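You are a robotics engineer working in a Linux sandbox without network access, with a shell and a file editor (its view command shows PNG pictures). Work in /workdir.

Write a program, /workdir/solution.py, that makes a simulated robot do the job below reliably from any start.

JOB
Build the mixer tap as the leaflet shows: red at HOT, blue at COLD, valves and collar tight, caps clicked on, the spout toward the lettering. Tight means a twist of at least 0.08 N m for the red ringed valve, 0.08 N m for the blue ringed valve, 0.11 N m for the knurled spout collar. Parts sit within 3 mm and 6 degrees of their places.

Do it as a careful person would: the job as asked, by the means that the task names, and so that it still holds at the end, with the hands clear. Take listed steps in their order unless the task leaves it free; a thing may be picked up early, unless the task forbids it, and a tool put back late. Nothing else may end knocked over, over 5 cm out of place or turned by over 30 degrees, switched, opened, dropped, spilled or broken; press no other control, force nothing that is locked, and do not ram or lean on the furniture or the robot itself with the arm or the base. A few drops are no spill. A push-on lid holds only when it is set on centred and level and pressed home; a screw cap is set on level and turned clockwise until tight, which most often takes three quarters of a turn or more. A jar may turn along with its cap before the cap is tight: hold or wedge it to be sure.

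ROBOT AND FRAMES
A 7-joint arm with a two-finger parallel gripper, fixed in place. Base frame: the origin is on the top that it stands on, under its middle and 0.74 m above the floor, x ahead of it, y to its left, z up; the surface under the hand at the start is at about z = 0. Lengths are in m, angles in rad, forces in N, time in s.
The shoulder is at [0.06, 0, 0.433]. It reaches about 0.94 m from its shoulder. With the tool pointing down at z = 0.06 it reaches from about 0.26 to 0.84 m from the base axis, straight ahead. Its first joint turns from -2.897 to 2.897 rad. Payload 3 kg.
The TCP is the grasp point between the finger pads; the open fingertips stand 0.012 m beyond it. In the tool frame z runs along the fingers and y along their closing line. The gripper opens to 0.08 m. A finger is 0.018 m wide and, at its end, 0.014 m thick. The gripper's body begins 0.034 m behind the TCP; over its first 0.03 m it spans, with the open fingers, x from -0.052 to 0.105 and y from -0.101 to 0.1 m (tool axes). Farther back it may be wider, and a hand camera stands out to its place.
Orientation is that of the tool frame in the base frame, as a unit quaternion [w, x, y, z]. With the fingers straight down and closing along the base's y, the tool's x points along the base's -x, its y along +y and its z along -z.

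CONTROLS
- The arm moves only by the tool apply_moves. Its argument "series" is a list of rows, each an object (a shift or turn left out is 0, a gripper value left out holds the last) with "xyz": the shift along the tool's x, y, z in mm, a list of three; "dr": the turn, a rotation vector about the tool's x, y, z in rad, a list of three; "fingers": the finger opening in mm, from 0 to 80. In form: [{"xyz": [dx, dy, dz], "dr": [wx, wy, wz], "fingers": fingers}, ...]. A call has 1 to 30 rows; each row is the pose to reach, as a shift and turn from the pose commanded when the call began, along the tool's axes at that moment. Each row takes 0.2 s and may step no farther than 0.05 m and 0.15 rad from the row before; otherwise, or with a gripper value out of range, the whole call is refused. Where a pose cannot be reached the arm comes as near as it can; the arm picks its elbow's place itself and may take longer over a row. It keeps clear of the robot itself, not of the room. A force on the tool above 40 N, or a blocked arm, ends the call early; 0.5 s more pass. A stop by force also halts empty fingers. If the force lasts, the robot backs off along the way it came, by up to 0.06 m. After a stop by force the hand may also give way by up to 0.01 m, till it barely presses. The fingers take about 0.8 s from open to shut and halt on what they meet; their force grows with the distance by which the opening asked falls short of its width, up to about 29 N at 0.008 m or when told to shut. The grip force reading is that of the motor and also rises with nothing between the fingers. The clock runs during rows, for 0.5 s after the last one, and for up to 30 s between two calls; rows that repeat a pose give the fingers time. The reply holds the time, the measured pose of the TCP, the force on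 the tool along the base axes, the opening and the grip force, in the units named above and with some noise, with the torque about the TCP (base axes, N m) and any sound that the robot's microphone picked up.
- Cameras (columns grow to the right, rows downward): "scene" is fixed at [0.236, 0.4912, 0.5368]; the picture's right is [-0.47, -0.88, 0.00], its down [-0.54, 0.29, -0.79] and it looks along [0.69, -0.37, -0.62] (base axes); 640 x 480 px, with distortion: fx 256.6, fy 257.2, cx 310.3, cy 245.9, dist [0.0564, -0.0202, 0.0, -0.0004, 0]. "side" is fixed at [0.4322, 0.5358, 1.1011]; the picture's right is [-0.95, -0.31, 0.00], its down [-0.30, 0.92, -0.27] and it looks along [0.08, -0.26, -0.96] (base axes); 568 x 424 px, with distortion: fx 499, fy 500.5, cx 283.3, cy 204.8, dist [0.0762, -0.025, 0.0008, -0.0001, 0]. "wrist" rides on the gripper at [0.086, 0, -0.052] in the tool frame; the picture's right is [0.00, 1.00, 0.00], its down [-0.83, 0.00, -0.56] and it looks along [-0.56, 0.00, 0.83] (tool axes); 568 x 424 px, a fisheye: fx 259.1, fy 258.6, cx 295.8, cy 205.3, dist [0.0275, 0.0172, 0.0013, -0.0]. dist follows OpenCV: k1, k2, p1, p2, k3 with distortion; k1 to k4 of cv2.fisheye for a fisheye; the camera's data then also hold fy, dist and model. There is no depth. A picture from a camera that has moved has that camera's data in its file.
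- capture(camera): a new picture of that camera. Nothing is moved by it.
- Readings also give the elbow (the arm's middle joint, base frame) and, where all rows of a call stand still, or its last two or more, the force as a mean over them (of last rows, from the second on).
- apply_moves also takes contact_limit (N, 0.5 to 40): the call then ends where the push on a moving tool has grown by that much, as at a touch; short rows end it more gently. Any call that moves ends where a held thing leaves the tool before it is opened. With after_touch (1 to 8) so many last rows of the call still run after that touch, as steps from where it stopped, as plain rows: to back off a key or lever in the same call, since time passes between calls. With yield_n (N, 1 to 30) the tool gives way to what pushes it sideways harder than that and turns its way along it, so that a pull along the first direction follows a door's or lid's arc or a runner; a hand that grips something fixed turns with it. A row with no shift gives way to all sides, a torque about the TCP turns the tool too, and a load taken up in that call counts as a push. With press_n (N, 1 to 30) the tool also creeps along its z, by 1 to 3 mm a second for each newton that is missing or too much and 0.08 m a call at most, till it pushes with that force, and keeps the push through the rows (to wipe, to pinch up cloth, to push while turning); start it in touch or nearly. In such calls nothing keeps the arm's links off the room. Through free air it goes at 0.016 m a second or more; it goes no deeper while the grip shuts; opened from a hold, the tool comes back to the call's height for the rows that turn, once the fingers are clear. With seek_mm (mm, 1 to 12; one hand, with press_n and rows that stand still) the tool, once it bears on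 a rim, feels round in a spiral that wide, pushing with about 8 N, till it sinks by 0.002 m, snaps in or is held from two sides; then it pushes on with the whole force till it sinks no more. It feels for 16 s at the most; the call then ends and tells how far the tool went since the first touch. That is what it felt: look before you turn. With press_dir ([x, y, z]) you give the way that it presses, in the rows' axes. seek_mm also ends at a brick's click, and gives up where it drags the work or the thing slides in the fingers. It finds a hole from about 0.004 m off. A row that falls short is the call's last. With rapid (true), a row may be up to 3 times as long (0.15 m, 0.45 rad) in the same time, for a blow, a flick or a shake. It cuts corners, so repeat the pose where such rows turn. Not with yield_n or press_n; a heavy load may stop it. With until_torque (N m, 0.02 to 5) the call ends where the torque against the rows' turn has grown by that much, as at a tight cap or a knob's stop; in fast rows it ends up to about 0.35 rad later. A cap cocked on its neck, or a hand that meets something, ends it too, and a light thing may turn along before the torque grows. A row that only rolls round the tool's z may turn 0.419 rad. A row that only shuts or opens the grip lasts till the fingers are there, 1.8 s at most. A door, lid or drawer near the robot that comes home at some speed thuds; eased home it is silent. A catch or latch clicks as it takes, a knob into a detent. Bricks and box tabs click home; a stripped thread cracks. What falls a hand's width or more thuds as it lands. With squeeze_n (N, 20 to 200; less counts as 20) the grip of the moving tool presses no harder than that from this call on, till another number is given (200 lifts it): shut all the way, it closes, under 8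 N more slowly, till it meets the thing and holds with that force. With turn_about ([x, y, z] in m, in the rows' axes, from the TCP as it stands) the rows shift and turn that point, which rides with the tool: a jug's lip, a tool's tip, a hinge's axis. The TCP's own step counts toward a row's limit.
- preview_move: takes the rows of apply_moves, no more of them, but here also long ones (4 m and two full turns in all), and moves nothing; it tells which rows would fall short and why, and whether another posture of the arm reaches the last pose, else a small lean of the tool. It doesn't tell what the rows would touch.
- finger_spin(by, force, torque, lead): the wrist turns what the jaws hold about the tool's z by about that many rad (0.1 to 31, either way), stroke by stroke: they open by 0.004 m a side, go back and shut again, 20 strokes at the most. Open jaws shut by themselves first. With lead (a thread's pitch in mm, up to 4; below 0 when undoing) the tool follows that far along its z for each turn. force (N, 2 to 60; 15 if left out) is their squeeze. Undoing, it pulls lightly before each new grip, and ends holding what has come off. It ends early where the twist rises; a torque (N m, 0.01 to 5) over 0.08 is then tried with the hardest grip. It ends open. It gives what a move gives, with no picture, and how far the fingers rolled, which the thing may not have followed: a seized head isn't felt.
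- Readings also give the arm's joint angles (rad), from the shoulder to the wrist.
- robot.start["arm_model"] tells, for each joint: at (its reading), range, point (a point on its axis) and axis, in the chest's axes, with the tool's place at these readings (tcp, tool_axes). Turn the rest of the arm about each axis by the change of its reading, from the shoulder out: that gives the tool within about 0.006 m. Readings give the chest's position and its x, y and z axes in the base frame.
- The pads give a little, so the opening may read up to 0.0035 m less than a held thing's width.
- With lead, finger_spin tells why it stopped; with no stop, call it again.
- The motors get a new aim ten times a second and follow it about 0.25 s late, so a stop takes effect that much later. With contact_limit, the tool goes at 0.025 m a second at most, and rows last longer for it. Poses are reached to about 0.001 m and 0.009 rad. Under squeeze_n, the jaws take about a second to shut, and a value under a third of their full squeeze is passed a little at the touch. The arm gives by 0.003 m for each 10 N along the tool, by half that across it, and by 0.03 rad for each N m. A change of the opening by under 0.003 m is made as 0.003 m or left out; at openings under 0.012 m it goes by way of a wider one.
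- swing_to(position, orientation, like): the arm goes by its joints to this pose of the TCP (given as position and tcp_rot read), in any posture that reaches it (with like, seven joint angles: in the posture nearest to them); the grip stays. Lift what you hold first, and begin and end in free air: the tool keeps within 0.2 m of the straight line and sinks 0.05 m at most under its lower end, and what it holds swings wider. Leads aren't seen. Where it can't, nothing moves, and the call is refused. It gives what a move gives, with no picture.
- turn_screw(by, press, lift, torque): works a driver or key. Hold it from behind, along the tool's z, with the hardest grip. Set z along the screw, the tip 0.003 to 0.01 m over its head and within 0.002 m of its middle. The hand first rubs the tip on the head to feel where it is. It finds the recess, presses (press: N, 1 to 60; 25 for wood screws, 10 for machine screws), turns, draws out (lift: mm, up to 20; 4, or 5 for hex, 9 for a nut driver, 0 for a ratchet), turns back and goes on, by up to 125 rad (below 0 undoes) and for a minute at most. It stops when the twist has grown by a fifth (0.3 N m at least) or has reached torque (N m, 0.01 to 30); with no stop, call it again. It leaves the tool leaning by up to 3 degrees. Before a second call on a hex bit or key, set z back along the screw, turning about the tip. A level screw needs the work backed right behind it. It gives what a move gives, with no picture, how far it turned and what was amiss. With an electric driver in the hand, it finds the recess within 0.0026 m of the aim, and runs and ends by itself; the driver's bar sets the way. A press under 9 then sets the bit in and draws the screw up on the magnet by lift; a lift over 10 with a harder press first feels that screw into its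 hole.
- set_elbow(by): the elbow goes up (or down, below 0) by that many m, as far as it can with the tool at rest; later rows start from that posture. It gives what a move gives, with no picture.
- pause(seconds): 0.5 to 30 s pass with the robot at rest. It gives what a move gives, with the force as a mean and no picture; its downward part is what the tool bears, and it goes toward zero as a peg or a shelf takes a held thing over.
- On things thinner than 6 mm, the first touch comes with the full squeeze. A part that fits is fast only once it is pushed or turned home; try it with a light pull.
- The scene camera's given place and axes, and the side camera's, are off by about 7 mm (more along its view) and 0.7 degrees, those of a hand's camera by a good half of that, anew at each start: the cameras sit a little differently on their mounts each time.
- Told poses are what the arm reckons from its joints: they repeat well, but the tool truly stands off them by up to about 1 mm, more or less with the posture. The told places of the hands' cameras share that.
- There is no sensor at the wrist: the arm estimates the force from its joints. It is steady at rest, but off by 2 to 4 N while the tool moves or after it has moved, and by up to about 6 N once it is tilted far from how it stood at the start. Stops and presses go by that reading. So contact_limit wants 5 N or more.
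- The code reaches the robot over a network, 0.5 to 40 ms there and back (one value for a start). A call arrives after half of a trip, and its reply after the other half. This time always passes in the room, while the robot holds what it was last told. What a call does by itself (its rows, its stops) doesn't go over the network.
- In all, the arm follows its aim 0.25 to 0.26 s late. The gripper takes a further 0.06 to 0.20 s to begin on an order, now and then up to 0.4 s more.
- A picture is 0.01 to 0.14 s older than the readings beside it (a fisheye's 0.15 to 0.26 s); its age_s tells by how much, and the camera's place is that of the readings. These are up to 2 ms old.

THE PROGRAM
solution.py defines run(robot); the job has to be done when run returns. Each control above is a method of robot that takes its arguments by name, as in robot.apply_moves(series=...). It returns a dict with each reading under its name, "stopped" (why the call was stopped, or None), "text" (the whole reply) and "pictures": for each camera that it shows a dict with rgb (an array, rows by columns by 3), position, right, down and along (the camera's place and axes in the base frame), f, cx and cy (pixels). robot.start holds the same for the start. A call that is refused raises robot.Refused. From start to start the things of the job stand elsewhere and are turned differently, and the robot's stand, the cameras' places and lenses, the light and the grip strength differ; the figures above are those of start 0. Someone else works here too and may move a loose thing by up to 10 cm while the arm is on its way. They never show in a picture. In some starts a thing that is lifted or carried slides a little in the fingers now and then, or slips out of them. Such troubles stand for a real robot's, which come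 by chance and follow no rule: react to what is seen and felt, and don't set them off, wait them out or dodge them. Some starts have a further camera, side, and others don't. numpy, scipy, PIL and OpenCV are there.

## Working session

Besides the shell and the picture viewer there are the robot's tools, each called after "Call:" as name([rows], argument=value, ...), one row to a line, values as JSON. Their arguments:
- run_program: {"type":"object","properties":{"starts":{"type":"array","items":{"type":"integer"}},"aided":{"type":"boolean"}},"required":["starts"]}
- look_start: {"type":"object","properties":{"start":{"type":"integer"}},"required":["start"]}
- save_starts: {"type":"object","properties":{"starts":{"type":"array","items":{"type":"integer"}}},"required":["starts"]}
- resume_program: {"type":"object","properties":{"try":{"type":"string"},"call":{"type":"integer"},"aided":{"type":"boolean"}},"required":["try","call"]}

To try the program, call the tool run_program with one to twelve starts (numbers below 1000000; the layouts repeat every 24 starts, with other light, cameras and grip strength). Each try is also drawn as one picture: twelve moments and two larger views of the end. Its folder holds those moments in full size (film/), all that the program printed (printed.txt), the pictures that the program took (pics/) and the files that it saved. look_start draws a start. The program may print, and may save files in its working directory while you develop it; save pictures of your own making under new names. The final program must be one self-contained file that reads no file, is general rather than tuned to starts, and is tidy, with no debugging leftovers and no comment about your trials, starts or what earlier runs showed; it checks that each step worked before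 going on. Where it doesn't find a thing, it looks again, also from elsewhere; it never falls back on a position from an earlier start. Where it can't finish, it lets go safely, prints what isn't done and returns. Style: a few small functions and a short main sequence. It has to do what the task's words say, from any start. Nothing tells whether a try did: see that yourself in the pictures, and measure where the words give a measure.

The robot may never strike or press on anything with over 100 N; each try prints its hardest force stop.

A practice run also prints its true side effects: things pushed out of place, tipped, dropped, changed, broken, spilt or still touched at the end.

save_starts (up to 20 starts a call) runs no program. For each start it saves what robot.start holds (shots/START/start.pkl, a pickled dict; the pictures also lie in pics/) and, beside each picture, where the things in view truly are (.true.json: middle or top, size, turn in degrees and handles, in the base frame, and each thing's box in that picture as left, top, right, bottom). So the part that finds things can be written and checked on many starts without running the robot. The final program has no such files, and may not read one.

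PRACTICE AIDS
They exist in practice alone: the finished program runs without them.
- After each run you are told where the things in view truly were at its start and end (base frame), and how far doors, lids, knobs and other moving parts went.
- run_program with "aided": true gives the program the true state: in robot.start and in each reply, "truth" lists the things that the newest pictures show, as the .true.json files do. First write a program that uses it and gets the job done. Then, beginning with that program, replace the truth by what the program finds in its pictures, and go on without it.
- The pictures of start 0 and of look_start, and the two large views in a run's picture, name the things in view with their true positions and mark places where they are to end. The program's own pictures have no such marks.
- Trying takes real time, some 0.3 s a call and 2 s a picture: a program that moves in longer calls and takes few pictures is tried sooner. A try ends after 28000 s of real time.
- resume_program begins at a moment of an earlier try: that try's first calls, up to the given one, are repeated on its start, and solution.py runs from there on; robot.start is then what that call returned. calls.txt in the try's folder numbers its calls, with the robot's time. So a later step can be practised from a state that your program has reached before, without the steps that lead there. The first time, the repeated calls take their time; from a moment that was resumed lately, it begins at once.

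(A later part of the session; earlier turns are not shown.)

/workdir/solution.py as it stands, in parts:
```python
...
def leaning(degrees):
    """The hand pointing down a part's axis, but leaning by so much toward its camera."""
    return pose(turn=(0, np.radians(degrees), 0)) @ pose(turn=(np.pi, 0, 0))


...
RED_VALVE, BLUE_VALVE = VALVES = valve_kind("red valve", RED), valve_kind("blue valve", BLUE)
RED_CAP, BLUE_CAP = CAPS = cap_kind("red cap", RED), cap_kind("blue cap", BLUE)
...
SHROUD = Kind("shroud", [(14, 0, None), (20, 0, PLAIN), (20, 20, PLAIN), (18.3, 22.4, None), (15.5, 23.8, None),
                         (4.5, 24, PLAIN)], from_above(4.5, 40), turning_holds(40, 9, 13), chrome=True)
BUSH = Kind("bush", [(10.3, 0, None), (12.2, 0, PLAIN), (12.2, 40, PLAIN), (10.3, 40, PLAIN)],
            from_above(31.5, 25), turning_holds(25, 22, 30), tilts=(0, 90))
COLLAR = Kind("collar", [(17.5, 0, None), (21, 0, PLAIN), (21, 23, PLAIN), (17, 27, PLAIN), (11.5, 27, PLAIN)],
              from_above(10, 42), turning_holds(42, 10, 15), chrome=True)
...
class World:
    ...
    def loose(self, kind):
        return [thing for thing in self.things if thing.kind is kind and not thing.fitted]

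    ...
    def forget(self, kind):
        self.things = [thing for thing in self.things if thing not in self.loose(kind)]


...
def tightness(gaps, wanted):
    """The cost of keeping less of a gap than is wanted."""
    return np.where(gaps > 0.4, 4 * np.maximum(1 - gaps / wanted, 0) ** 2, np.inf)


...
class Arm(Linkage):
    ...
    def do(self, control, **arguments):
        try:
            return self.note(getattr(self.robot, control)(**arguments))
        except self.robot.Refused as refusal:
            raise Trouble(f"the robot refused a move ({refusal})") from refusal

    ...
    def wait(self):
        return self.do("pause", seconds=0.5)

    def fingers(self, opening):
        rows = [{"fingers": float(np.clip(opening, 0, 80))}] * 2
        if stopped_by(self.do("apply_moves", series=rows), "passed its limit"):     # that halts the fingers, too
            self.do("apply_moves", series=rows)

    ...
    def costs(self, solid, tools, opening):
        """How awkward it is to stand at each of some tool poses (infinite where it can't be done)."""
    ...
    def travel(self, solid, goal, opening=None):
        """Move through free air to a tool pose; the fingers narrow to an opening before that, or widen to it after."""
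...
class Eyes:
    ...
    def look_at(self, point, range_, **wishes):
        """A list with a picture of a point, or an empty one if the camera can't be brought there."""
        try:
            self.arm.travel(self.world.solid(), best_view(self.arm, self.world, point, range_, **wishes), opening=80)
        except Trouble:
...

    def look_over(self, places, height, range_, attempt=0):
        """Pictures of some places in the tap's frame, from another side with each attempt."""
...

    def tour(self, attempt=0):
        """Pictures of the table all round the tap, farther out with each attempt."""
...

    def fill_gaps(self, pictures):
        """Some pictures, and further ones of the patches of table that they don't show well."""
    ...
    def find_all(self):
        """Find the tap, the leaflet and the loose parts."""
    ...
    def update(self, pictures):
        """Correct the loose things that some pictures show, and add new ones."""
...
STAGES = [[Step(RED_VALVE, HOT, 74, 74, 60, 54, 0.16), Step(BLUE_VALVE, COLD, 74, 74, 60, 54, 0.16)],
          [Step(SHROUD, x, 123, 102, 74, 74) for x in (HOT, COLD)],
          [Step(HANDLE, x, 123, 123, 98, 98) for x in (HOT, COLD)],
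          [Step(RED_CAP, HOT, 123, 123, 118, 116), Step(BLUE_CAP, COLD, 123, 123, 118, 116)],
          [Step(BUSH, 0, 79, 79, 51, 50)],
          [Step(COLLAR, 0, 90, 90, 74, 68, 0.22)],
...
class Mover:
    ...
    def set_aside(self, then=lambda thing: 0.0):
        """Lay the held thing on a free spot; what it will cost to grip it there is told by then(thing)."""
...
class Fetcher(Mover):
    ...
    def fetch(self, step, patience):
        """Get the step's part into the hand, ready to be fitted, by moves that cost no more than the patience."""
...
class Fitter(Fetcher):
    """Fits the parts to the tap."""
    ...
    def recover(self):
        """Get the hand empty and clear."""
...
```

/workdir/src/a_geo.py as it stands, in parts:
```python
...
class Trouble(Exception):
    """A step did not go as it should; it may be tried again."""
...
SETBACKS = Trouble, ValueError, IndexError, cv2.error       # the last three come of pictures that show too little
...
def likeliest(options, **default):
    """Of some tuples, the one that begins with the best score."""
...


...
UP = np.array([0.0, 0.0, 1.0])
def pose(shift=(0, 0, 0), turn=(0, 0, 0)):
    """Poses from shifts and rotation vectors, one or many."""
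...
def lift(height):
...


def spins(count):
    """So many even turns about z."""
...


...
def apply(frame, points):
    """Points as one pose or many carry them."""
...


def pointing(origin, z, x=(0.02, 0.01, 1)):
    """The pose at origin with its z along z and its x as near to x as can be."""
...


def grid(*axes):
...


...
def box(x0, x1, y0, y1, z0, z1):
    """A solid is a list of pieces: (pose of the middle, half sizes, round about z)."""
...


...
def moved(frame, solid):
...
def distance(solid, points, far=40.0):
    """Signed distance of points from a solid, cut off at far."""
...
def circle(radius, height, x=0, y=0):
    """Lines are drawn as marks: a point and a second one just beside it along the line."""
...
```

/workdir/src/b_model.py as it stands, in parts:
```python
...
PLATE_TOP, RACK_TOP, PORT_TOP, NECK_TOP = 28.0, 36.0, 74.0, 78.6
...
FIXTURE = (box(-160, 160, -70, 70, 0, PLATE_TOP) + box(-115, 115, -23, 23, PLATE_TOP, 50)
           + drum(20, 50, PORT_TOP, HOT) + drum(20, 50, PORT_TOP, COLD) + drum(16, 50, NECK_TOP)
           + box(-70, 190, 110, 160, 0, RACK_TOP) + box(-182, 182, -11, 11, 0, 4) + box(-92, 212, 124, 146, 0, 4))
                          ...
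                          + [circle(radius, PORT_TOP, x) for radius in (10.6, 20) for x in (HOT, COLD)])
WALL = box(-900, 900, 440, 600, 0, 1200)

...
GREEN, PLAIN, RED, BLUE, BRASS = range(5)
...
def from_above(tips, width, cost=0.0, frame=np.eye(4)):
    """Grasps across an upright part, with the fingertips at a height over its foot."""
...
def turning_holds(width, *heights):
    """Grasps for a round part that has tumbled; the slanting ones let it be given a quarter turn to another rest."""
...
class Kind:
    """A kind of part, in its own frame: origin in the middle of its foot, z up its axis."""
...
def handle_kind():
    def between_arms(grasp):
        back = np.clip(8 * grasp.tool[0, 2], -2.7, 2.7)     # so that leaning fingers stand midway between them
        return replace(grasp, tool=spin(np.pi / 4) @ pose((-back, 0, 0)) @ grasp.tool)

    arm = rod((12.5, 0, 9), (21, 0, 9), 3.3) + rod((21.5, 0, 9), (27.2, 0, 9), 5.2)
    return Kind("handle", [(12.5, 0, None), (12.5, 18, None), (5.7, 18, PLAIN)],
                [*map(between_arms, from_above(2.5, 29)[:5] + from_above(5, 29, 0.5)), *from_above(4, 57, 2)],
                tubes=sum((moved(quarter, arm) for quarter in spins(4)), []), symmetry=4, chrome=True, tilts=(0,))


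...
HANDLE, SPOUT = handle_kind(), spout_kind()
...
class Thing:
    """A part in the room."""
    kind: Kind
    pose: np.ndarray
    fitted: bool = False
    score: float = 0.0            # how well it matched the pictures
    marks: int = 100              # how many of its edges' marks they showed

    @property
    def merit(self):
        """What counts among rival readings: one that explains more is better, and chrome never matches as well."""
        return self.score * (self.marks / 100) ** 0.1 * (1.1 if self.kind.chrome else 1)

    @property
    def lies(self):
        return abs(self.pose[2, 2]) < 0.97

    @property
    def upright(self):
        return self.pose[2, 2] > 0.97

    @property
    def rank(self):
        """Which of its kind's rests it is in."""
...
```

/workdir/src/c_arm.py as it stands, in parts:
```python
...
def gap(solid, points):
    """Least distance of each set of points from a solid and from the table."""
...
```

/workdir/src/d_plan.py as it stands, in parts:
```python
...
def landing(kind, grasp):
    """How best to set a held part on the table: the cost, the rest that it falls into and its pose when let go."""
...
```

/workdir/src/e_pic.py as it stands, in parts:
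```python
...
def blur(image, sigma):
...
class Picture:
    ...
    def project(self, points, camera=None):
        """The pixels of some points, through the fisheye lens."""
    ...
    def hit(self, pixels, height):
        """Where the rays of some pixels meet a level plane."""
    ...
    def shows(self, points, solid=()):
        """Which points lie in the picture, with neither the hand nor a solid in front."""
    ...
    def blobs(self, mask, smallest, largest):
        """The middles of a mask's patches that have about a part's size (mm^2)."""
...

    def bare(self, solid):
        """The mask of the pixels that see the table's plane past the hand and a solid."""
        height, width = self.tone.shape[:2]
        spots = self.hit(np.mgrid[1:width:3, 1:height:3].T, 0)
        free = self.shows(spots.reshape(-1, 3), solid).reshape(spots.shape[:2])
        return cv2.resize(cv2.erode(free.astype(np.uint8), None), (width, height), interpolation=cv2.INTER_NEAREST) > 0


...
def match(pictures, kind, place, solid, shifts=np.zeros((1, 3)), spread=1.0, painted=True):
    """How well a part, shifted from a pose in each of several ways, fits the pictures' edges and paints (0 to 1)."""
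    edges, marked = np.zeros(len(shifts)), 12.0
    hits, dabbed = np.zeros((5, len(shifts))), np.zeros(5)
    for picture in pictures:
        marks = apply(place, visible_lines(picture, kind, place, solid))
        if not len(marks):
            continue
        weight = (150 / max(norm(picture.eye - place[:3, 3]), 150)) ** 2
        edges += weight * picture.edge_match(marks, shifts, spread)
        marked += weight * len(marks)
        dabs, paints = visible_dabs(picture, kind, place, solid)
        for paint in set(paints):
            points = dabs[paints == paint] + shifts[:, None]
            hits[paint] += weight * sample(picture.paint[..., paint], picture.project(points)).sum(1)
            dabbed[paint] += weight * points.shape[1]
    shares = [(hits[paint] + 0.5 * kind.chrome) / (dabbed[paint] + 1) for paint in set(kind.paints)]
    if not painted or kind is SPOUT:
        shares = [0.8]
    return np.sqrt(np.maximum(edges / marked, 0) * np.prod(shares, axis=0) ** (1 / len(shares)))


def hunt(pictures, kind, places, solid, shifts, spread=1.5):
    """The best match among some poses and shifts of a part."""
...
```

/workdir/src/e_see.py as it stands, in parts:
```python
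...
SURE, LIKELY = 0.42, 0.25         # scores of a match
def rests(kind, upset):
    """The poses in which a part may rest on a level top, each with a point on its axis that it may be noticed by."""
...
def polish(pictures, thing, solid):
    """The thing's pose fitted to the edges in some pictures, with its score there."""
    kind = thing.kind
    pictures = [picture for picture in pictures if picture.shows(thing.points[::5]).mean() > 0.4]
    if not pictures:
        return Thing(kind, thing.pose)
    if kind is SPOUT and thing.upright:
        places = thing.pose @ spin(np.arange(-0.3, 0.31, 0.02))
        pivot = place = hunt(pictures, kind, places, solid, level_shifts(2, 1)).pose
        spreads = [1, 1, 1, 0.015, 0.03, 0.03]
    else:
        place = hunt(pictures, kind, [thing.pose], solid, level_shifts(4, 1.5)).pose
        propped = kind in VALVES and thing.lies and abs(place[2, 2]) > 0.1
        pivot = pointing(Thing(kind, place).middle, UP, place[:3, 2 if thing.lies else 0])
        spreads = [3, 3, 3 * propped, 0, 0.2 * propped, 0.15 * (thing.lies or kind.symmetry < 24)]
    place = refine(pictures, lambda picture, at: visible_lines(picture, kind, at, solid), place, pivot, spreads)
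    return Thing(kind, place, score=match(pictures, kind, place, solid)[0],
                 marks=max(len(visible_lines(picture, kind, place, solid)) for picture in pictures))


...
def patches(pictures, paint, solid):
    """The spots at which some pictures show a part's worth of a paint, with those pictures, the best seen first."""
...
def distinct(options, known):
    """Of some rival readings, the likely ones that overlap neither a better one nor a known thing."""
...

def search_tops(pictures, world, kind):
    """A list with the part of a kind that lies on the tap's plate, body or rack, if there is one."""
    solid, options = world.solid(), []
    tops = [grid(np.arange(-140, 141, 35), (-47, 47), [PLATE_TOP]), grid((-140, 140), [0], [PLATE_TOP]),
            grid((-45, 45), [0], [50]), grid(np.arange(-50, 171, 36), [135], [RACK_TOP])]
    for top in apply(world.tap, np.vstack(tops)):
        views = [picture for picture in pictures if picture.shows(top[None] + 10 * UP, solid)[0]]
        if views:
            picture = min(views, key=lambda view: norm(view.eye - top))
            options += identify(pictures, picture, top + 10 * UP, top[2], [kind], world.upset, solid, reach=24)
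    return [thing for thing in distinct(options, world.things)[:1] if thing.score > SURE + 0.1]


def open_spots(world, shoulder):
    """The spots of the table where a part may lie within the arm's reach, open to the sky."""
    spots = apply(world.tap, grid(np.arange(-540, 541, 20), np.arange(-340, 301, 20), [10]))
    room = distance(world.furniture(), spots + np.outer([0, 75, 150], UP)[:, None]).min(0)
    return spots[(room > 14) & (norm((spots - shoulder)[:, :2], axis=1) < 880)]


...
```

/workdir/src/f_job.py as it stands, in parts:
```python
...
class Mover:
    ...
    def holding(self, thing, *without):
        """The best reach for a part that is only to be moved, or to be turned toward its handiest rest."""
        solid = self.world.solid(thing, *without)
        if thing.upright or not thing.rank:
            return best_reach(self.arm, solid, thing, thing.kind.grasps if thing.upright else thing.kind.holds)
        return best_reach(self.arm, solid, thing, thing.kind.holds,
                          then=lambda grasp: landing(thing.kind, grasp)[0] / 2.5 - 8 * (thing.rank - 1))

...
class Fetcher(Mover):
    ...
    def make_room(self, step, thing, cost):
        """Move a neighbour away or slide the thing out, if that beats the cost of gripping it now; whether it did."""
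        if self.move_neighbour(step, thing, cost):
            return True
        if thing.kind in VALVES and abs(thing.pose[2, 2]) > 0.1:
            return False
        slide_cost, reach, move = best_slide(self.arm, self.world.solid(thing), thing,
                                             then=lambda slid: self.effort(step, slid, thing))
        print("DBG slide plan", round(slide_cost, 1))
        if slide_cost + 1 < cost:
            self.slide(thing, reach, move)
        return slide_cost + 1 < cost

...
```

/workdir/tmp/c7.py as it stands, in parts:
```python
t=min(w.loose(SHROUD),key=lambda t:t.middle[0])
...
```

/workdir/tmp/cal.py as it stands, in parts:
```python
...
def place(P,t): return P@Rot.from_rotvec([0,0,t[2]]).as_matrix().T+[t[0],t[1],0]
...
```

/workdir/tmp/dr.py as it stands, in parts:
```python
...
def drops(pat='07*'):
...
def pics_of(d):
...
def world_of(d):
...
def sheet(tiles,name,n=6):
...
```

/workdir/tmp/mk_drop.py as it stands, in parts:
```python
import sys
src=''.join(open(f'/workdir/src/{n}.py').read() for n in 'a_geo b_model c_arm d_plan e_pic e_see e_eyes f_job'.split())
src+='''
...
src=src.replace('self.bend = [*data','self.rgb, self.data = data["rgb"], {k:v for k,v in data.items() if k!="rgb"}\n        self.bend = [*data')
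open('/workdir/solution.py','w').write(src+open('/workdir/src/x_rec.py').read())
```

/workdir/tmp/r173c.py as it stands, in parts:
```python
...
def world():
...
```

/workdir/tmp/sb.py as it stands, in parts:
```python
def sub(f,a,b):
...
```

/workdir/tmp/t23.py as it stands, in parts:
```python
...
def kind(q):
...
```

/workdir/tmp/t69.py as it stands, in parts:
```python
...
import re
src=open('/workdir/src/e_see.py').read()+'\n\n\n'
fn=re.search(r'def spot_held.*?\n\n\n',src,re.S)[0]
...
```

```bash
cd /workdir/tmp; cat sb.py; cat > e1.py <<'E'
from sb import sub
sub('b_model','''    return Kind("handle", [(12.5, 0, None), (12.5, 18, None), (5.7, 18, PLAIN)],
                [*map(between_arms, from_above(2.5, 29)[:5] + from_above(5, 29, 0.5)), *from_above(4, 57, 2)],
                tubes=sum((moved(quarter, arm) for quarter in spins(4)), []), symmetry=4, chrome=True, tilts=(0,))
''','''    grasps = [*map(between_arms, from_above(2.5, 29)[:5] + from_above(5, 29, 0.5)), *from_above(4, 57, 2)]
    return Kind("handle", [(12.5, 0, None), (12.5, 18, None), (5.7, 18, PLAIN)], grasps, grasps + turning_holds(57, 9),
                tubes=sum((moved(quarter, arm) for quarter in spins(4)), []), symmetry=4, chrome=True, tilts=(0,))
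''')
sub('b_model','''    @property
    def solid(self):
        return moved(self.pose''','''    @property
    def leans(self):
        """Whether something props it up, off all those rests."""
        return abs(np.radians(self.kind.tilts) - np.arccos(np.clip(self.pose[2, 2], -1, 1))).min() > 0.1

    @property
    def solid(self):
        return moved(self.pose''')
sub('e_pic','''    if not painted or kind is SPOUT:
''','''    if not painted or kind is SPOUT or kind.chrome and Thing(kind, place).leans:
''')
sub('e_see','''        propped = kind in VALVES and thing.lies and abs(place[2, 2]) > 0.1
        pivot = pointing(Thing(kind, place).middle, UP, place[:3, 2 if thing.lies else 0])
        spreads = [3, 3, 3 * propped, 0, 0.2 * propped, 0.15 * (thing.lies or kind.symmetry < 24)]
''','''        pivot = pointing(Thing(kind, place).middle, UP, place[:3, 2 if thing.lies else 0])
        spreads = [3, 3, 3 * thing.leans, 0.2 * (thing.leans and kind not in VALVES), 0.2 * thing.leans,
                   0.15 * (thing.lies or kind.symmetry < 24)]
''')
sub('e_see','''def open_spots(world, shoulder):''','''def stand_out(pictures, kind, place, world, reach=20, spread=1.5):
    """The match near a pose that stands out most from those that the tap's long, straight edges feign."""
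    steps = np.arange(-reach, reach + 1, 2)
    shifts = grid(steps, steps, [0]) @ world.tap[:3, :3].T
    scores = match(pictures, kind, place, world.solid(), shifts, spread).reshape(len(steps), -1) ** 2
    scores -= np.maximum(scores.mean(0), scores.mean(1, keepdims=True))
    return Thing(kind, pose(shifts[scores.argmax()]) @ place, score=np.sqrt(max(scores.max(), 0)))


def slanted(picture, world, kind, spot, step):
    """The readings of a part that leans near a spot, in ways some degrees apart, the likeliest first."""
    rolls = spins(16)[:4 if kind is HANDLE else 1] @ lift(-kind.height / 2)
    places = [pose(spot) @ turn @ pose(turn=(0, tilt, 0)) @ roll
              for tilt in np.radians(np.arange(step, max(*kind.tilts, 91), step))
              for turn, roll in itertools.product(spins(int(360 / step * np.sin(tilt)) + 2), rolls)]
    return sorted((stand_out([picture], kind, place, world) for place in places), key=lambda thing: -thing.score)


def crannies(pictures, world, kind):
    """The spots beside the tap's plate, body and rack that look most as if a part of a kind leant there."""
    options = []
    for spot in apply(world.tap, CRANNIES):
        picture = nearest_view(pictures, spot, world.solid())
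        options += slanted(picture, world, kind, spot, 30)[:1] if picture else []
    return [thing.middle for thing in distinct(options, world.things)[:4]]


def spot_leaning(pictures, world, kind, spot):
    """A list with the part of a kind that some close pictures show leaning near a spot, if there is one."""
    solid, options = world.solid(), []
    for picture in pictures:
        for guess in slanted(picture, world, kind, spot, 13)[:10]:
            depths = np.outer(np.arange(-20, 31, 1.5), picture.eye - spot) / norm(picture.eye - spot)
            thing = polish(pictures, hunt(pictures, kind, [guess.pose], solid, depths), solid)
            if gap(solid, thing.points) > -4:
                options.append((stand_out(pictures, kind, thing.pose, world, 12, 1).score, thing))
    score, thing = likeliest(options, default=(0, None))
    print("DBG leaning", kind.name, np.round(spot), round(score, 2), thing and (np.round(thing.middle), round(np.degrees(np.arccos(thing.pose[2, 2])))))
    return [thing] if score > SURE else []


def open_spots(world, shoulder):''')
sub('e_see','''def search_tops(pictures, world, kind):''','''def nearest_view(pictures, spot, solid):
    """The nearest of some pictures that shows a spot, or None."""
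    views = [picture for picture in pictures if picture.shows(spot[None], solid)[0]]
    return min(views, key=lambda view: norm(view.eye - spot), default=None)


def search_tops(pictures, world, kind):''')
sub('e_see','''        views = [picture for picture in pictures if picture.shows(top[None] + 10 * UP, solid)[0]]
        if views:
            picture = min(views, key=lambda view: norm(view.eye - top))
''','''        picture = nearest_view(pictures, top + 10 * UP, solid)
        if picture:
''')
sub('b_model','''WALL = box(''','''CRANNIES = np.vstack([grid(np.arange(-175, 176, 35), (-84, 88), [24]), grid((-175, 175), (-50, -16, 18, 52), [24]),
                      grid(np.arange(-85, 206, 36), [174], [24]), grid((-85, 205), (108, 140), [24]),
                      grid(np.arange(-126, 127, 36), (-38, 38), [48]), grid((-130, -45, 45, 130), [0], [58])])
WALL = box(''')
sub('f_job','''        if thing.upright or not thing.rank:
''','''        if thing.upright or thing.kind in VALVES:
''')
sub('f_job','''landing(thing.kind, grasp)[0] / 2.5 - 8 * (thing.rank - 1))''','''landing(thing.kind, grasp)[0] / 2.5 - 8 * (thing.rank + thing.leans - 1))''')
sub('f_job','''        if thing.kind in VALVES and abs(thing.pose[2, 2]) > 0.1:
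''','''        if thing.kind in VALVES and abs(thing.pose[2, 2]) > 0.1:
''')
E
python3 e1.py; grep -n "def likeliest" -A4 ../src/a_geo.py; cat > l3.py <<'E'
from dr import *
import sys
for i,d in enumerate([d for d in drops() if d['odd']]):
    if i%2!=int(sys.argv[1]): continue
    P=pics_of(d); w=world_of(d); K=d['K']; t0=time.time()
    S=crannies(P[:1],w,K); t1=time.time()
    ds=[round(norm((s-d['c'])[:2])) for s in S]
    k=int(np.argmin(ds)) if ds else 0
    R=spot_leaning(P[1:],w,K,S[k] if ds and ds[k]<25 else d['c'])
    print(d['name'],d['kind'],d['truth']['tilt'],'spots',ds,round(t1-t0),'s; found',[(np.round(t.middle-d['c'],1),round(t.score,2)) for t in R],round(time.time()-t1),flush=True)
E
(python3 l3.py 0 > a.txt & python3 l3.py 1 > b.txt; wait); cat a.txt b.txt
```

```text
def sub(f,a,b):
    p=f'/workdir/src/{f}.py'; s=open(p).read(); assert s.count(a)==1,(f,a,s.count(a)); open(p,'w').write(s.replace(a,b))
34:def likeliest(options, **default):
35-    """Of some tuples, the one that begins with the best score."""
36-    return max(options, key=lambda option: option[0], **default)
37-
38-
DBG leaning handle [406. 275.  20.] 0.49 (array([406., 274.,  20.]), 47)
71s11.1 handle 46 spots [140, 106, 92, 65] 55 s; found [(array([ 0.5, -0.7,  0.4]), np.float64(0.58))] 11
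DBG leaning handle [280. 282.  24.] 0.33 (array([276., 267.,  23.]), 55)
71s12.3 handle 97 spots [125, 124, 209, 10] 74 s; found [] 12
DBG leaning handle [608.  17.  24.] 0.53 (array([595.,  21.,  20.]), 50)
71s2.3 handle 49 spots [98, 100, 14, 195] 50 s; found [(array([ 0.1,  0.2, -0.5]), np.float64(0.59))] 11
DBG leaning handle [537. 171.  48.] 0.48 (array([537., 177.,  46.]), 39)
71s4.0 handle 140 spots [15, 5, 151, 104] 36 s; found [(array([0.4, 0.7, 0.6]), np.float64(0.56))] 10
DBG leaning handle [369.   1.  24.] 0.52 (array([374.,   9.,  20.]), 37)
71s6.0 handle 37 spots [10, 70, 77, 163] 57 s; found [(array([-0.8,  1. ,  0.1]), np.float64(0.59))] 11
DBG leaning collar [653.  73.  36.] 0.53 (array([652.,  74.,  37.]), 43)
71s7.9 collar 43 spots [72, 144, 107, 154] 17 s; found [(array([-0.9,  0.8,  1.3]), np.float64(0.66))] 7
DBG leaning handle [406. 275.  20.] 0.54 (array([407., 274.,  21.]), 43)
71s11.7 handle 46 spots [112, 181, 147, 63] 61 s; found [(array([ 1.4, -0.9,  0.5]), np.float64(0.63))] 11
DBG leaning handle [680.  91.  27.] 0.46 (array([680.,  92.,  27.]), 63)
71s2.2 handle 63 spots [191, 81, 104, 177] 47 s; found [(array([ 0.4,  0.9, -0.4]), np.float64(0.6))] 11
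DBG leaning shroud [718. 133.  24.] 0.49 (array([718., 130.,  18.]), 125)
71s2.8 shroud 125 spots [3, 123, 122, 187] 21 s; found [(array([ 3.1, -1.7, -2.4]), np.float64(0.64))] 7
DBG leaning handle [667. 317.  24.] 0.49 (array([670., 316.,  24.]), 51)
71s4.2 handle 130 spots [115, 143, 189, 3] 63 s; found [(array([-0.4,  0.9, -0.1]), np.float64(0.56))] 10
DBG leaning bush [521.   8.  24.] 0.59 (array([524.,   6.,  16.]), 81)
71s6.5 bush 82 spots [4, 60, 135, 169] 15 s; found [(array([-0.5,  0.8,  1. ]), np.float64(0.76))] 3
DBG leaning shroud [549. -37.  20.] 0.62 (array([546., -34.,  28.]), 161)
71s7.11 shroud 161 spots [5, 83, 172, 128] 9 s; found [(array([ 0.5, -0.8, -4.1]), np.float64(0.77))] 6
```

```bash
cd /workdir/tmp; cat > l4.py <<'E'
from dr import *
tiles=[]
for i,d in enumerate([d for d in drops() if d['odd']]):
    P=pics_of(d); w=world_of(d); K=d['K']; solid=w.solid()
    S=[s for s,p in patches(P[:1],PLAIN,solid) if distance(moved(w.tap,FIXTURE),s[None])[0]<35]
    print(d['name'],d['kind'],d['truth']['tilt'],[round(norm((s-d['c'])[:2])) for s in S])
    if i in (0,3,7,10):
        im=P[0].rgb.copy(); m=blur((1 - P[0].paint[..., GREEN]) * P[0].bare(solid), 1.5) > 0.5
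        im[m]=im[m]*.5+[120,0,120]
        for s in crannies(P[:1],w,K): cv2.circle(im,tuple(P[0].project(s).round().astype(int)),20,(255,255,0),1)
        cv2.circle(im,tuple(P[0].project(d['c']).round().astype(int)),24,(0,255,255),1)
        tiles.append(im)
sheet(tiles,'odd.png',2)
E
python3 l4.py
```

```text
71s11.1 handle 46 [3]
71s11.7 handle 46 [28]
71s12.3 handle 97 [17]
71s2.2 handle 63 [2]
71s2.3 handle 49 [7]
71s2.8 shroud 125 [52, 5]
71s4.0 handle 140 []
71s4.2 handle 130 [4, 74]
71s6.0 handle 37 [9]
71s6.5 bush 82 [5, 319]
71s7.9 collar 43 []
71s7.11 shroud 161 [2, 156]
```

View /workdir/tmp/odd.png

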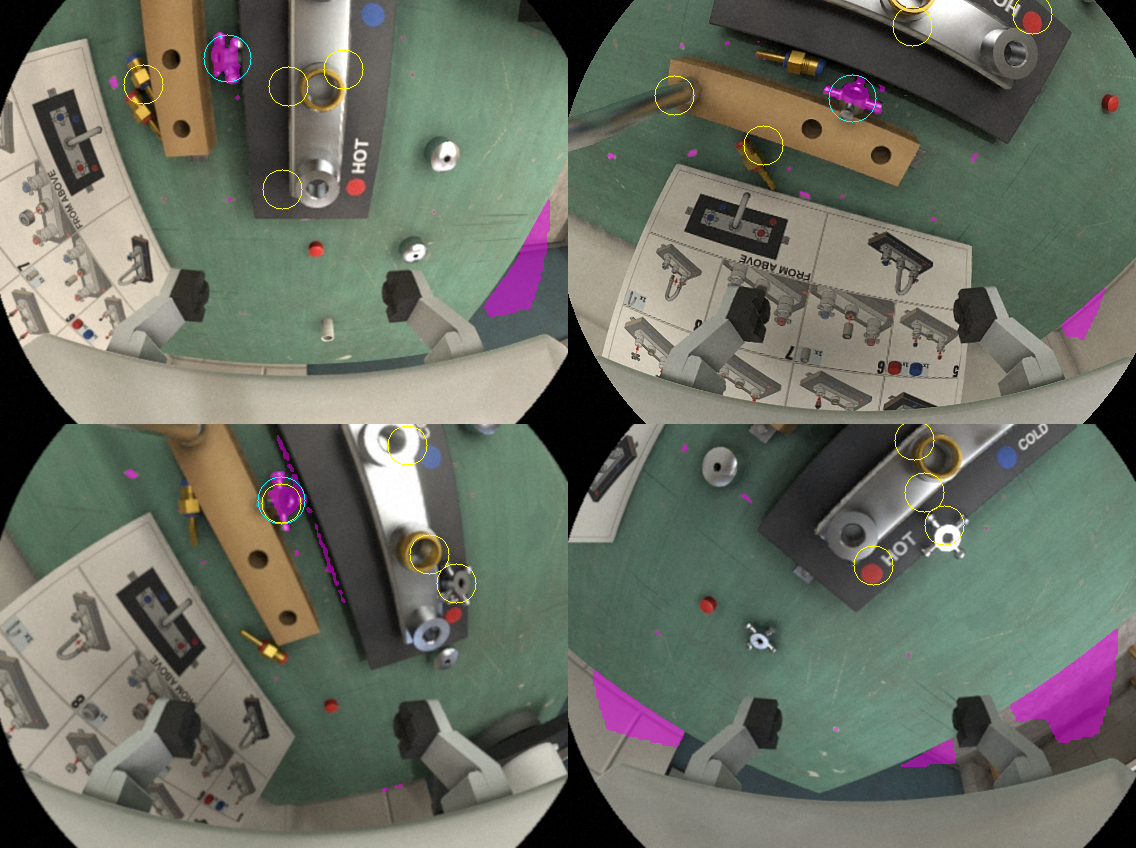

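```bash
cd /workdir/tmp; cat > e2.py <<'E'
from sb import sub
import re
s=open('/workdir/src/b_model.py').read()
s=re.sub(r'CRANNIES = .*?\nWALL','WALL',s,flags=re.S); open('/workdir/src/b_model.py','w').write(s)
s=open('/workdir/src/e_see.py').read()
a,b=s.index('def slanted('),s.index('def open_spots(')
s=s[:a]+'''def slants(kind):
    """The poses about its middle in which a part may lean against something."""
    rolls = spins(16)[:4 if kind is HANDLE else 1] @ lift(-kind.height / 2)
    return [turn @ pose(turn=(0, tilt, 0)) @ roll for tilt in np.radians(np.arange(13, max(*kind.tilts, 92), 13))
            for turn, roll in itertools.product(spins(int(28 * np.sin(tilt)) + 2), rolls)]


def crannies(pictures, world):
    """The spots beside the tap that are not green and those on its dark plate that are pale, for no known reason."""
    solid, fixture = world.solid(), moved(world.tap, FIXTURE)
    spots = [spot + 12 * UP for spot, _ in patches(pictures, PLAIN, solid) if distance(fixture, spot[None])[0] < 35]
    for picture in pictures:
        plate, tone = picture.bare(solid, PLATE_TOP + 1) & ~picture.bare(fixture[:1]), picture.tone.min(-1)
        if plate.any():
            pale = (plate & (tone > 1.6 * np.median(tone[plate]))) * (1 - picture.paint[..., GREEN])
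            spots += list(picture.hit(picture.blobs(blur(pale, 2) > 0.55, 200, 3000), PLATE_TOP + 15))
    return [spot for k, spot in enumerate(spots) if all(norm(spot - other) > 20 for other in spots[:k])]


def spot_leaning(pictures, world, kind, spot):
    """A list with the part of a kind that some close pictures show leaning near a spot, if there is one."""
    solid, options = world.solid(), []
    for picture in pictures:
        guesses = [stand_out([picture], kind, pose(spot) @ slant, world) for slant in slants(kind)]
        depths = np.outer(np.arange(-20, 31, 1.5), picture.eye - spot) / norm(picture.eye - spot)
        for guess in sorted(guesses, key=lambda guess: -guess.score)[:10]:
            thing = polish(pictures, hunt(pictures, kind, [guess.pose], solid, depths), solid)
            if gap(solid, thing.points) > -4:
                options.append((stand_out(pictures, kind, thing.pose, world, 12, 1).score, thing))
    score, thing = likeliest(options, default=(0, None))
    print("DBG leaning", kind.name, np.round(spot), round(score, 2), thing and (np.round(thing.middle), round(np.degrees(np.arccos(thing.pose[2, 2])))))
    return [thing] if score > SURE else []


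'''+s[b:]
a,b=s.index('def nearest_view('),s.index('def search_tops(')
s=s[:a]+s[b:]
open('/workdir/src/e_see.py','w').write(s)
sub('e_see','''        picture = nearest_view(pictures, top + 10 * UP, solid)
        if picture:
''','''        views = [picture for picture in pictures if picture.shows(top[None] + 10 * UP, solid)[0]]
        if views:
            picture = min(views, key=lambda view: norm(view.eye - top))
''')
sub('e_pic','''    def bare(self, solid):
        """The mask of the pixels that see the table's plane past the hand and a solid."""''','''    def bare(self, solid, level=0):
        """The mask of the pixels that see a level plane past the hand and a solid."""''')
sub('e_pic','''1:height:3].T, 0)''','''1:height:3].T, level)''')
E
python3 e2.py; cat > l5.py <<'E'
from dr import *
for i,d in enumerate(drops()):
    loc=apply(inv(d['tap']),d['c'][None])[0]
    P=pics_of(d); w=world_of(d)
    if d['odd'] or (abs(loc[0])<160 and abs(loc[1])<70):
        S=crannies(P[:1],w); S2=crannies(P[1:],w)
        f=lambda S:[(round(norm((s-d['c'])[:2])),*apply(inv(d['tap']),s[None])[0].round().astype(int).tolist()[:2]) for s in S]
        print(d['name'],d['kind'],d['truth']['tilt'],loc.round(),f(S),'| close',[x[0] for x in f(S2)])
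E
python3 l5.py
```

```text
71s11.1 handle 46 [24. 85. 20.] [(3, 24, 88), (160, -71, -43)] | close [49, 3, 131, 137]
71s11.5 shroud 0 [-157.   13.   40.] [(21, -174, 24), (7, -150, 13)] | close [27, 206, 82, 8]
71s11.7 handle 46 [24. 85. 20.] [(28, -4, 86), (163, -76, -43), (145, 93, -42)] | close [25, 107, 130, 149]
71s12.3 handle 97 [-80. 107.  29.] [(17, -67, 95), (148, -81, -41), (225, 89, -42)] | close [25, 38]
71s2.2 handle 63 [ 6. 97. 27.] [(2, 4, 95)] | close [4]
71s2.3 handle 49 [115.  86.  21.] [(7, 118, 92)] | close [9, 155, 100]
71s2.8 shroud 125 [-48.  92.  20.] [(52, 4, 88), (5, -50, 88), (171, 48, -49), (134, -71, -39)] | close [25, 165, 183]
71s4.0 handle 140 [-62. -45.  45.] [(3, -63, -48)] | close [2, 26, 145]
71s4.2 handle 130 [71. 94. 24.] [(4, 71, 90), (74, -2, 76)] | close [10, 132]
71s6.0 handle 37 [180.  -9.  20.] [(9, 185, -16), (61, 143, -58), (79, 110, -46)] | close [10, 70]
71s6.3 handle 0 [25. 56. 37.] [(129, 103, -46), (136, -66, -45)] | close [73, 42, 99, 118, 137, 10, 106]
71s6.4 bush 0 [132. -58.  48.] [(11, 122, -56)] | close [6]
71s6.5 bush 82 [76. 98. 15.] [(5, 78, 93), (319, -193, -75), (202, -68, -44)] | close [71, 4]
71s7.1 handle 0 [-156.  -47.   37.] [(18, -173, -44), (8, -148, -48)] | close [23, 68, 3, 240]
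71s7.3 handle 0 [158. -33.  37.] [(16, 172, -42), (266, 13, 189), (6, 152, -34), (51, 109, -47), (219, -61, -46)] | close [21, 10, 45, 208]
71s7.5 handle 0 [-33. -66.  37.] [(20, -36, -85), (4, -34, -61), (49, -78, -47)] | close [25, 14, 46, 122]
71s7.8 collar 0 [143.  10.  42.] [(226, 9, 192), (13, 153, 3), (66, 109, -47), (212, -62, -47)] | close [229, 10, 63, 60, 204]
71s7.9 collar 43 [-13.  90.  36.] [(147, -76, -43)] | close [2, 94, 137, 146]
71s7.10 shroud 0 [152.  18.  40.] [(17, 168, 26), (82, 100, -45), (5, 148, 18)] | close [21, 118, 78, 12, 14, 63]
71s7.11 shroud 161 [138.  89.  32.] [(2, 137, 91), (156, 16, 186), (19, 136, 70)] | close [19, 2, 142, 162, 120, 17]
```

```bash
cd /workdir/tmp; cat > e3.py <<'E'
from sb import sub
sub('e_see','''    return [turn @ pose(turn=(0, tilt, 0)) @ roll for tilt in np.radians(np.arange(13, max(*kind.tilts, 92), 13))
''','''    tilts = np.radians(np.arange(13, 92 if kind in (HANDLE, BUSH) else 180, 13))      # these two have like ends
    return [turn @ pose(turn=(0, -tilt, 0)) @ roll for tilt in tilts
''')
sub('e_eyes','''            self.update(self.fill_gaps(self.tour(attempt)))
            yield least
''','''            pictures = self.fill_gaps(self.tour(attempt))
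            self.update(pictures)
            yield least
''')
sub('e_eyes','''        print("DBG search tops")
        world.things += search_tops(self.look_over(grid((-100, 100), (-45, 90)), 40, 200, attempt), world, kind)
        yield SURE
''','''            print("DBG search tops")
            tops = self.look_over(grid((-100, 100), (-45, 90)), 40, 200, attempt)
            world.things += search_tops(tops, world, kind)
            yield SURE
            for spot in crannies(tops, pictures, world):
                views = self.look_at(spot, 150, slant=0.35)
                views += self.look_at(spot, 150, slant=0.35, avoid=[view.eye for view in views])
                world.things += spot_leaning(views, world, kind, spot)
                yield SURE
''')
sub('e_eyes','''among its likes and on the tap.''','''among its likes, on and by the tap.''')
sub('e_see','''def crannies(pictures, world):''','''def crannies(tops, around, world):''')
sub('e_see','''    spots = [spot + 12 * UP for spot, _ in patches(pictures, PLAIN, solid) if distance(fixture, spot[None])[0] < 35]
    for picture in pictures:
''','''    spots = [spot + 12 * UP for spot, _ in patches(tops + around, PLAIN, solid) if distance(fixture, spot[None]) < 35]
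    for picture in tops:
''')
E
python3 e3.py; cat > mk_drop2.py <<'E'
import sys
src=''.join(open(f'/workdir/src/{n}.py').read() for n in 'a_geo b_model c_arm d_plan e_pic e_see e_eyes f_job'.split())
src+='''

TN={'valve shroud':SHROUD,'cross handle':HANDLE,'red handle cap':RED_CAP,'blue handle cap':BLUE_CAP,'spout bush':BUSH,'knurled spout collar':COLLAR,'red ringed valve':RED_VALVE,'blue ringed valve':BLUE_VALVE}
def run(robot):
    F=Fitter(robot); a,w,E=F.arm,F.world,F.eyes
    E.find_all(); rng=np.random.default_rng(int(abs(w.tap[0,3]*1000))%1000)
    out=[]; bad=set()
    def get(step):
        n=0
        while True:
            try:
                if n: F.recover()
                F.fetch(step,12 if n<2 else 40); a.balked.clear(); return n
            except SETBACKS as e:
                n+=1; print('DBG again',e,'' if isinstance(e,Trouble) else __import__('traceback').format_exc())
                if n==5 or 'nowhere' in str(e) and n>=2: raise Trouble(str(e))
                if n%3==0: w.forget(step.kind)
    for kind in KINDS:
        if kind in bad: continue
        step=next(s for g in STAGES for s in g if s.kind is kind)
        try:
            print('DBG == fetch',kind.name)
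            get(step)
            for t in w.loose(kind): t.fitted=True
            xy=(rng.uniform(-70,150),rng.uniform(72,104))
            r=rng.random()
            if r<0.25: xy=(rng.uniform(-120,120),rng.choice([-1,1])*rng.uniform(18,30))
            elif r<0.4: xy=(rng.uniform(-150,150),-rng.uniform(70,84))
            p=apply(w.tap,np.array([[*xy,0]]))[0]
            tools=np.concatenate([pose(p+h*UP)@spins(12)@leaning(0) for h in (75,95,115,135)])
            solid=w.solid(); c=a.costs(solid,tools,60)+tools[:,2,3]/25+tightness(distance(solid,apply(tools@inv(a.grasp),kind.points)).min(1),6)
            if not np.isfinite(c.min()): F.set_aside(); continue
            a.travel(solid,tools[c.argmin()])
            a.held=None; a.fingers(a.width+20); a.do('pause',seconds=1.5)
            w.upset.add(kind)
            E.look_at(p,270)
            known=[x.middle for x in w.things if x.kind is kind]
            T=[x for x in robot.capture(camera='wrist').get('truth') or [] if TN.get(x['name']) is kind and all(norm(np.array(x['centre'])*1000-m)>14 for m in known)]
            if not T or T[0]['centre'][2]<0: out.append(kind.name[0]+':away'); bad.add(kind); continue
            T=T[0]; c=np.array(T['centre'])*1000; t0=a.wait()['clock']
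            print('DBG == dropped',kind.name,T['tilt'],c,apply(inv(w.tap),c[None]).round())
            out.append(f"{kind.name[0]}:{T['tilt']}z{c[2]:.0f}")
            n=get(step)
            out[-1]+=f"/{n}/{a.wait()['clock']-t0:.0f}s"
            F.set_aside()
        except SETBACKS as e:
            out.append('!'+str(e)[:22]); bad.add(kind)
            try: F.recover()
            except SETBACKS: break
    print(' '.join(out))
'''.replace('KINDS',sys.argv[1])
open('/workdir/solution.py','w').write(src+open('/workdir/src/x_rec.py').read())
E
python3 mk_drop2.py "[HANDLE,HANDLE,HANDLE,HANDLE,SHROUD,SHROUD,COLLAR,COLLAR]" && python3 -m py_compile ../solution.py; grep -n "SETBACKS" ../src/a_geo.py
```

```text
26:SETBACKS = Trouble, ValueError, IndexError, cv2.error       # the last three come of pictures that show too little
```

Call:
run_program(starts=[2,4,7,11,14,15], aided=true)

```text
start 2: the program ran to its end; ended at 3146 s after 1310 calls; force stops 0; side effects: none; picture: runs/072_start2/film.png
truly, at the start (base frame, m): valve shroud middle [0.468, 0.34, 0.012], turned 32.0 degrees; cross handle middle [0.839, 0.177, 0.009], turned 109.0 degrees; valve shroud middle [0.331, -0.104, 0.012], turned 106.0 degrees; cross handle middle [0.354, 0.216, 0.009], turned 94.0 degrees; spout bush middle [0.639, 0.379, 0.02], turned -57.0 degrees; swan neck spout middle [0.558, -0.086, 0.106], turned -45.0 degrees; red ringed valve middle [0.705, -0.039, 0.011], turned 94.0 degrees; red handle cap middle [0.778, 0.4, 0.007], turned 37.0 degrees; blue ringed valve middle [0.622, 0.05, 0.011], turned -40.0 degrees; blue handle cap middle [0.485, -0.023, 0.007], turned 147.0 degrees; knurled spout collar middle [0.356, -0.009, 0.014], turned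 111.0 degrees
truly, at the end (base frame, m): valve shroud middle [0.475, 0.305, 0.012], turned -134.0 degrees; cross handle middle [0.661, 0.087, 0.021], turned 136.0 degrees; valve shroud middle [0.331, -0.104, 0.012], turned 106.0 degrees; cross handle middle [0.354, 0.216, 0.009], turned 94.0 degrees; spout bush middle [0.639, 0.379, 0.02], turned -57.0 degrees; swan neck spout middle [0.558, -0.086, 0.106], turned -45.0 degrees; red ringed valve middle [0.705, -0.039, 0.011], turned 94.0 degrees; red handle cap middle [0.778, 0.4, 0.007], turned 37.0 degrees; blue ringed valve middle [0.622, 0.05, 0.011], turned -40.0 degrees; blue handle cap middle [0.485, -0.023, 0.007], turned 147.0 degrees; knurled spout collar middle [0.125, 0.056, 0.021], turned 26.0 degrees; leaflet middle [0.864, -0.053, 0.133], turned -131.0 degrees
h:39z45/1/323s h:51z21 !there is no room to gr s:90z20/0/82s s:0z62/0/172s c:90z21/0/195s c:90z21 !the collar is nowhere  | cpu 1176

start 4: the program ran to its end; ended at 6346 s after 2726 calls; force stops 0; side effects: none; picture: runs/072_start4/film.png
truly, at the start (base frame, m): valve shroud middle [0.404, 0.18, 0.012], turned -82.0 degrees; cross handle middle [0.489, 0.085, 0.009], turned -51.0 degrees; valve shroud middle [0.696, 0.094, 0.012], turned -75.0 degrees; cross handle middle [0.658, 0.005, 0.009], turned -176.0 degrees; spout bush middle [0.269, 0.252, 0.02], turned -36.0 degrees; swan neck spout middle [0.816, 0.355, 0.106], turned 90.0 degrees; red ringed valve middle [0.52, 0.407, 0.011], turned 117.0 degrees; red handle cap middle [0.366, 0.365, 0.007], turned -136.0 degrees; blue ringed valve middle [0.698, 0.402, 0.011], turned -115.0 degrees; blue handle cap middle [0.847, 0.185, 0.007], turned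 124.0 degrees; knurled spout collar middle [0.825, 0.002, 0.014], turned 76.0 degrees
truly, at the end (base frame, m): valve shroud middle [0.318, 0.141, 0.012], turned 146.0 degrees; cross handle middle [0.359, 0.021, 0.009], turned -47.0 degrees; valve shroud middle [0.696, 0.094, 0.012], turned -75.0 degrees; cross handle middle [0.658, 0.005, 0.009], turned -176.0 degrees; spout bush middle [0.269, 0.252, 0.02], turned -36.0 degrees; swan neck spout middle [0.816, 0.355, 0.106], turned 90.0 degrees; red ringed valve middle [0.507, 0.023, 0.011], turned -50.0 degrees; red handle cap middle [0.366, 0.365, 0.007], turned -136.0 degrees; blue ringed valve middle [0.698, 0.402, 0.011], turned -115.0 degrees; blue handle cap middle [0.847, 0.185, 0.007], turned 124.0 degrees; knurled spout collar middle [0.799, 0.019, 0.014], turned 2.0 degrees
h:78z22/2/1039s h:36z16/0/209s h:129z20/3/1635s h:165z38/1/808s s:90z20/1/380s s:90z19/3/432s c:63z24/2/1093s c:180z14/0/217s | cpu 1884

start 7: the program ran to its end; ended at 4430 s after 1936 calls; force stops 0; side effects: none; picture: runs/072_start7/film.png
truly, at the start (base frame, m): valve shroud middle [0.777, 0.121, 0.012], turned 138.0 degrees; cross handle middle [0.577, 0.389, 0.009], turned 174.0 degrees; valve shroud middle [0.396, -0.197, 0.012], turned 7.0 degrees; cross handle middle [0.522, 0.291, 0.009], turned 74.0 degrees; spout bush middle [0.827, 0.328, 0.02], turned -136.0 degrees; swan neck spout middle [0.522, -0.121, 0.106], turned -45.0 degrees; red ringed valve middle [0.704, 0.06, 0.051], turned -135.0 degrees; red handle cap middle [0.841, 0.285, 0.007], turned -146.0 degrees; blue ringed valve middle [0.7, -0.013, 0.011], turned 117.0 degrees; blue handle cap middle [0.362, 0.029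, 0.007], turned -126.0 degrees; knurled spout collar middle [0.328, 0.099, 0.014], turned -161.0 degrees
truly, at the end (base frame, m): valve shroud middle [0.581, 0.411, 0.012], turned 83.0 degrees; cross handle middle [0.588, -0.003, 0.022], turned -119.0 degrees; valve shroud middle [0.396, -0.197, 0.012], turned 7.0 degrees; cross handle middle [0.522, 0.291, 0.009], turned 74.0 degrees; spout bush middle [0.827, 0.328, 0.02], turned -136.0 degrees; swan neck spout middle [0.522, -0.121, 0.106], turned -45.0 degrees; red ringed valve middle [0.408, 0.238, 0.055], turned -132.0 degrees; red handle cap middle [0.841, 0.285, 0.007], turned -146.0 degrees; blue ringed valve middle [0.411, 0.241, 0.011], turned 138.0 degrees; blue handle cap middle [0.362, 0.029, 0.007], turned -126.0 degrees; knurled spout collar middle [0.383, -0.07, 0.014], turned 152.0 degrees
h:63z27/0/272s h:144z16/0/230s h:36z16/0/216s h:109z38 !the handle is nowhere  s:90z20/0/136s !there is no free way f c:0z64/0/205s c:90z21/0/254s | cpu 1246

start 11: the program ran to its end; ended at 1061 s after 483 calls; force stops 0; side effects: none; picture: runs/072_start11/film.png
truly, at the start (base frame, m): valve shroud middle [0.16, 0.534, 0.012], turned 166.0 degrees; cross handle middle [0.343, 0.631, 0.009], turned 57.0 degrees; valve shroud middle [0.163, 0.376, 0.012], turned -138.0 degrees; cross handle middle [0.186, 0.102, 0.009], turned 134.0 degrees; spout bush middle [0.276, 0.749, 0.02], turned 54.0 degrees; swan neck spout middle [0.455, 0.084, 0.106], turned 0.0 degrees; red ringed valve middle [0.507, 0.331, 0.011], turned -150.0 degrees; red handle cap middle [0.303, 0.531, 0.007], turned 13.0 degrees; blue ringed valve middle [0.501, 0.292, 0.011], turned -159.0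 degrees; blue handle cap middle [0.3, 0.069, 0.007], turned -29.0 degrees; knurled spout collar middle [0.245, -0.033, 0.014], turned 137.0 degrees
truly, at the end (base frame, m): 
h:48z21/3/733s h:180z9/0/29s s:away c:away | cpu 239

start 14: the program ran to its end; ended at 4019 s after 1676 calls; force stops 0; side effects: none; picture: runs/072_start14/film.png
truly, at the start (base frame, m): valve shroud middle [0.323, 0.242, 0.012], turned 112.0 degrees; cross handle middle [0.084, 0.324, 0.009], turned 13.0 degrees; valve shroud middle [0.44, 0.314, 0.012], turned -21.0 degrees; cross handle middle [0.537, 0.676, 0.009], turned -151.0 degrees; spout bush middle [0.411, 0.375, 0.02], turned -160.0 degrees; swan neck spout middle [0.397, 0.687, 0.106], turned 135.0 degrees; red ringed valve middle [0.246, 0.468, 0.011], turned 129.0 degrees; red handle cap middle [0.254, 0.222, 0.007], turned 161.0 degrees; blue ringed valve middle [0.285, 0.639, 0.011], turned 128.0 degrees; blue handle cap middle [0.474, 0.622, 0.007], turned 160.0 degrees; knurled spout collar middle [0.649, 0.497, 0.014], turned -38.0 degrees; leaflet middle [-0.019, 0.557, 0.133], turned 44.0 degrees
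truly, at the end (base frame, m): valve shroud middle [0.269, 0.495, 0.021], turned -37.0 degrees; cross handle middle [0.298, 0.518, 0.021], turned 143.0 degrees; valve shroud middle [0.44, 0.314, 0.012], turned -21.0 degrees; cross handle middle [0.537, 0.676, 0.009], turned -151.0 degrees; spout bush middle [0.423, 0.35, 0.02], turned 167.0 degrees; swan neck spout middle [0.397, 0.687, 0.106], turned 135.0 degrees; red ringed valve middle [0.236, 0.475, 0.01], turned 148.0 degrees; red handle cap middle [0.254, 0.222, 0.007], turned 161.0 degrees; blue ringed valve middle [0.285, 0.639, 0.011], turned 128.0 degrees; blue handle cap middle [0.474, 0.622, 0.007], turned 160.0 degrees; knurled spout collar middle [0.367, 0.182, 0.014], turned -141.0 degrees
h:136z20 !there is no room to gr s:180z12/0/147s s:68z26 !the fingers did not ge c:180z42/0/303s c:180z14/0/139s | cpu 1365

start 15: the program ran to its end; ended at 1445 s after 676 calls; force stops 0; side effects: spout collar on the floor; picture: runs/072_start15/film.png
truly, at the start (base frame, m): valve shroud middle [0.748, 0.239, 0.012], turned -135.0 degrees; cross handle middle [0.487, 0.427, 0.009], turned -123.0 degrees; valve shroud middle [0.252, 0.224, 0.012], turned 168.0 degrees; cross handle middle [0.346, 0.324, 0.009], turned 153.0 degrees; spout bush middle [0.748, 0.315, 0.02], turned -79.0 degrees; swan neck spout middle [0.487, -0.015, 0.106], turned -45.0 degrees; red ringed valve middle [0.679, 0.116, 0.011], turned -37.0 degrees; red handle cap middle [0.811, 0.361, 0.007], turned 22.0 degrees; blue ringed valve middle [0.619, 0.117, 0.051], turned -135.0 degrees; blue handle cap middle [0.349, 0.092, 0.007], turned 36.0 degrees; knurled spout collar middle [0.349, 0.021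, 0.014], turned -140.0 degrees
truly, at the end (base frame, m): 
h:145z16/0/202s h:36z16/0/188s h:10z38/0/524s h:144z16/0/203s s:away c:away | cpu 423
```

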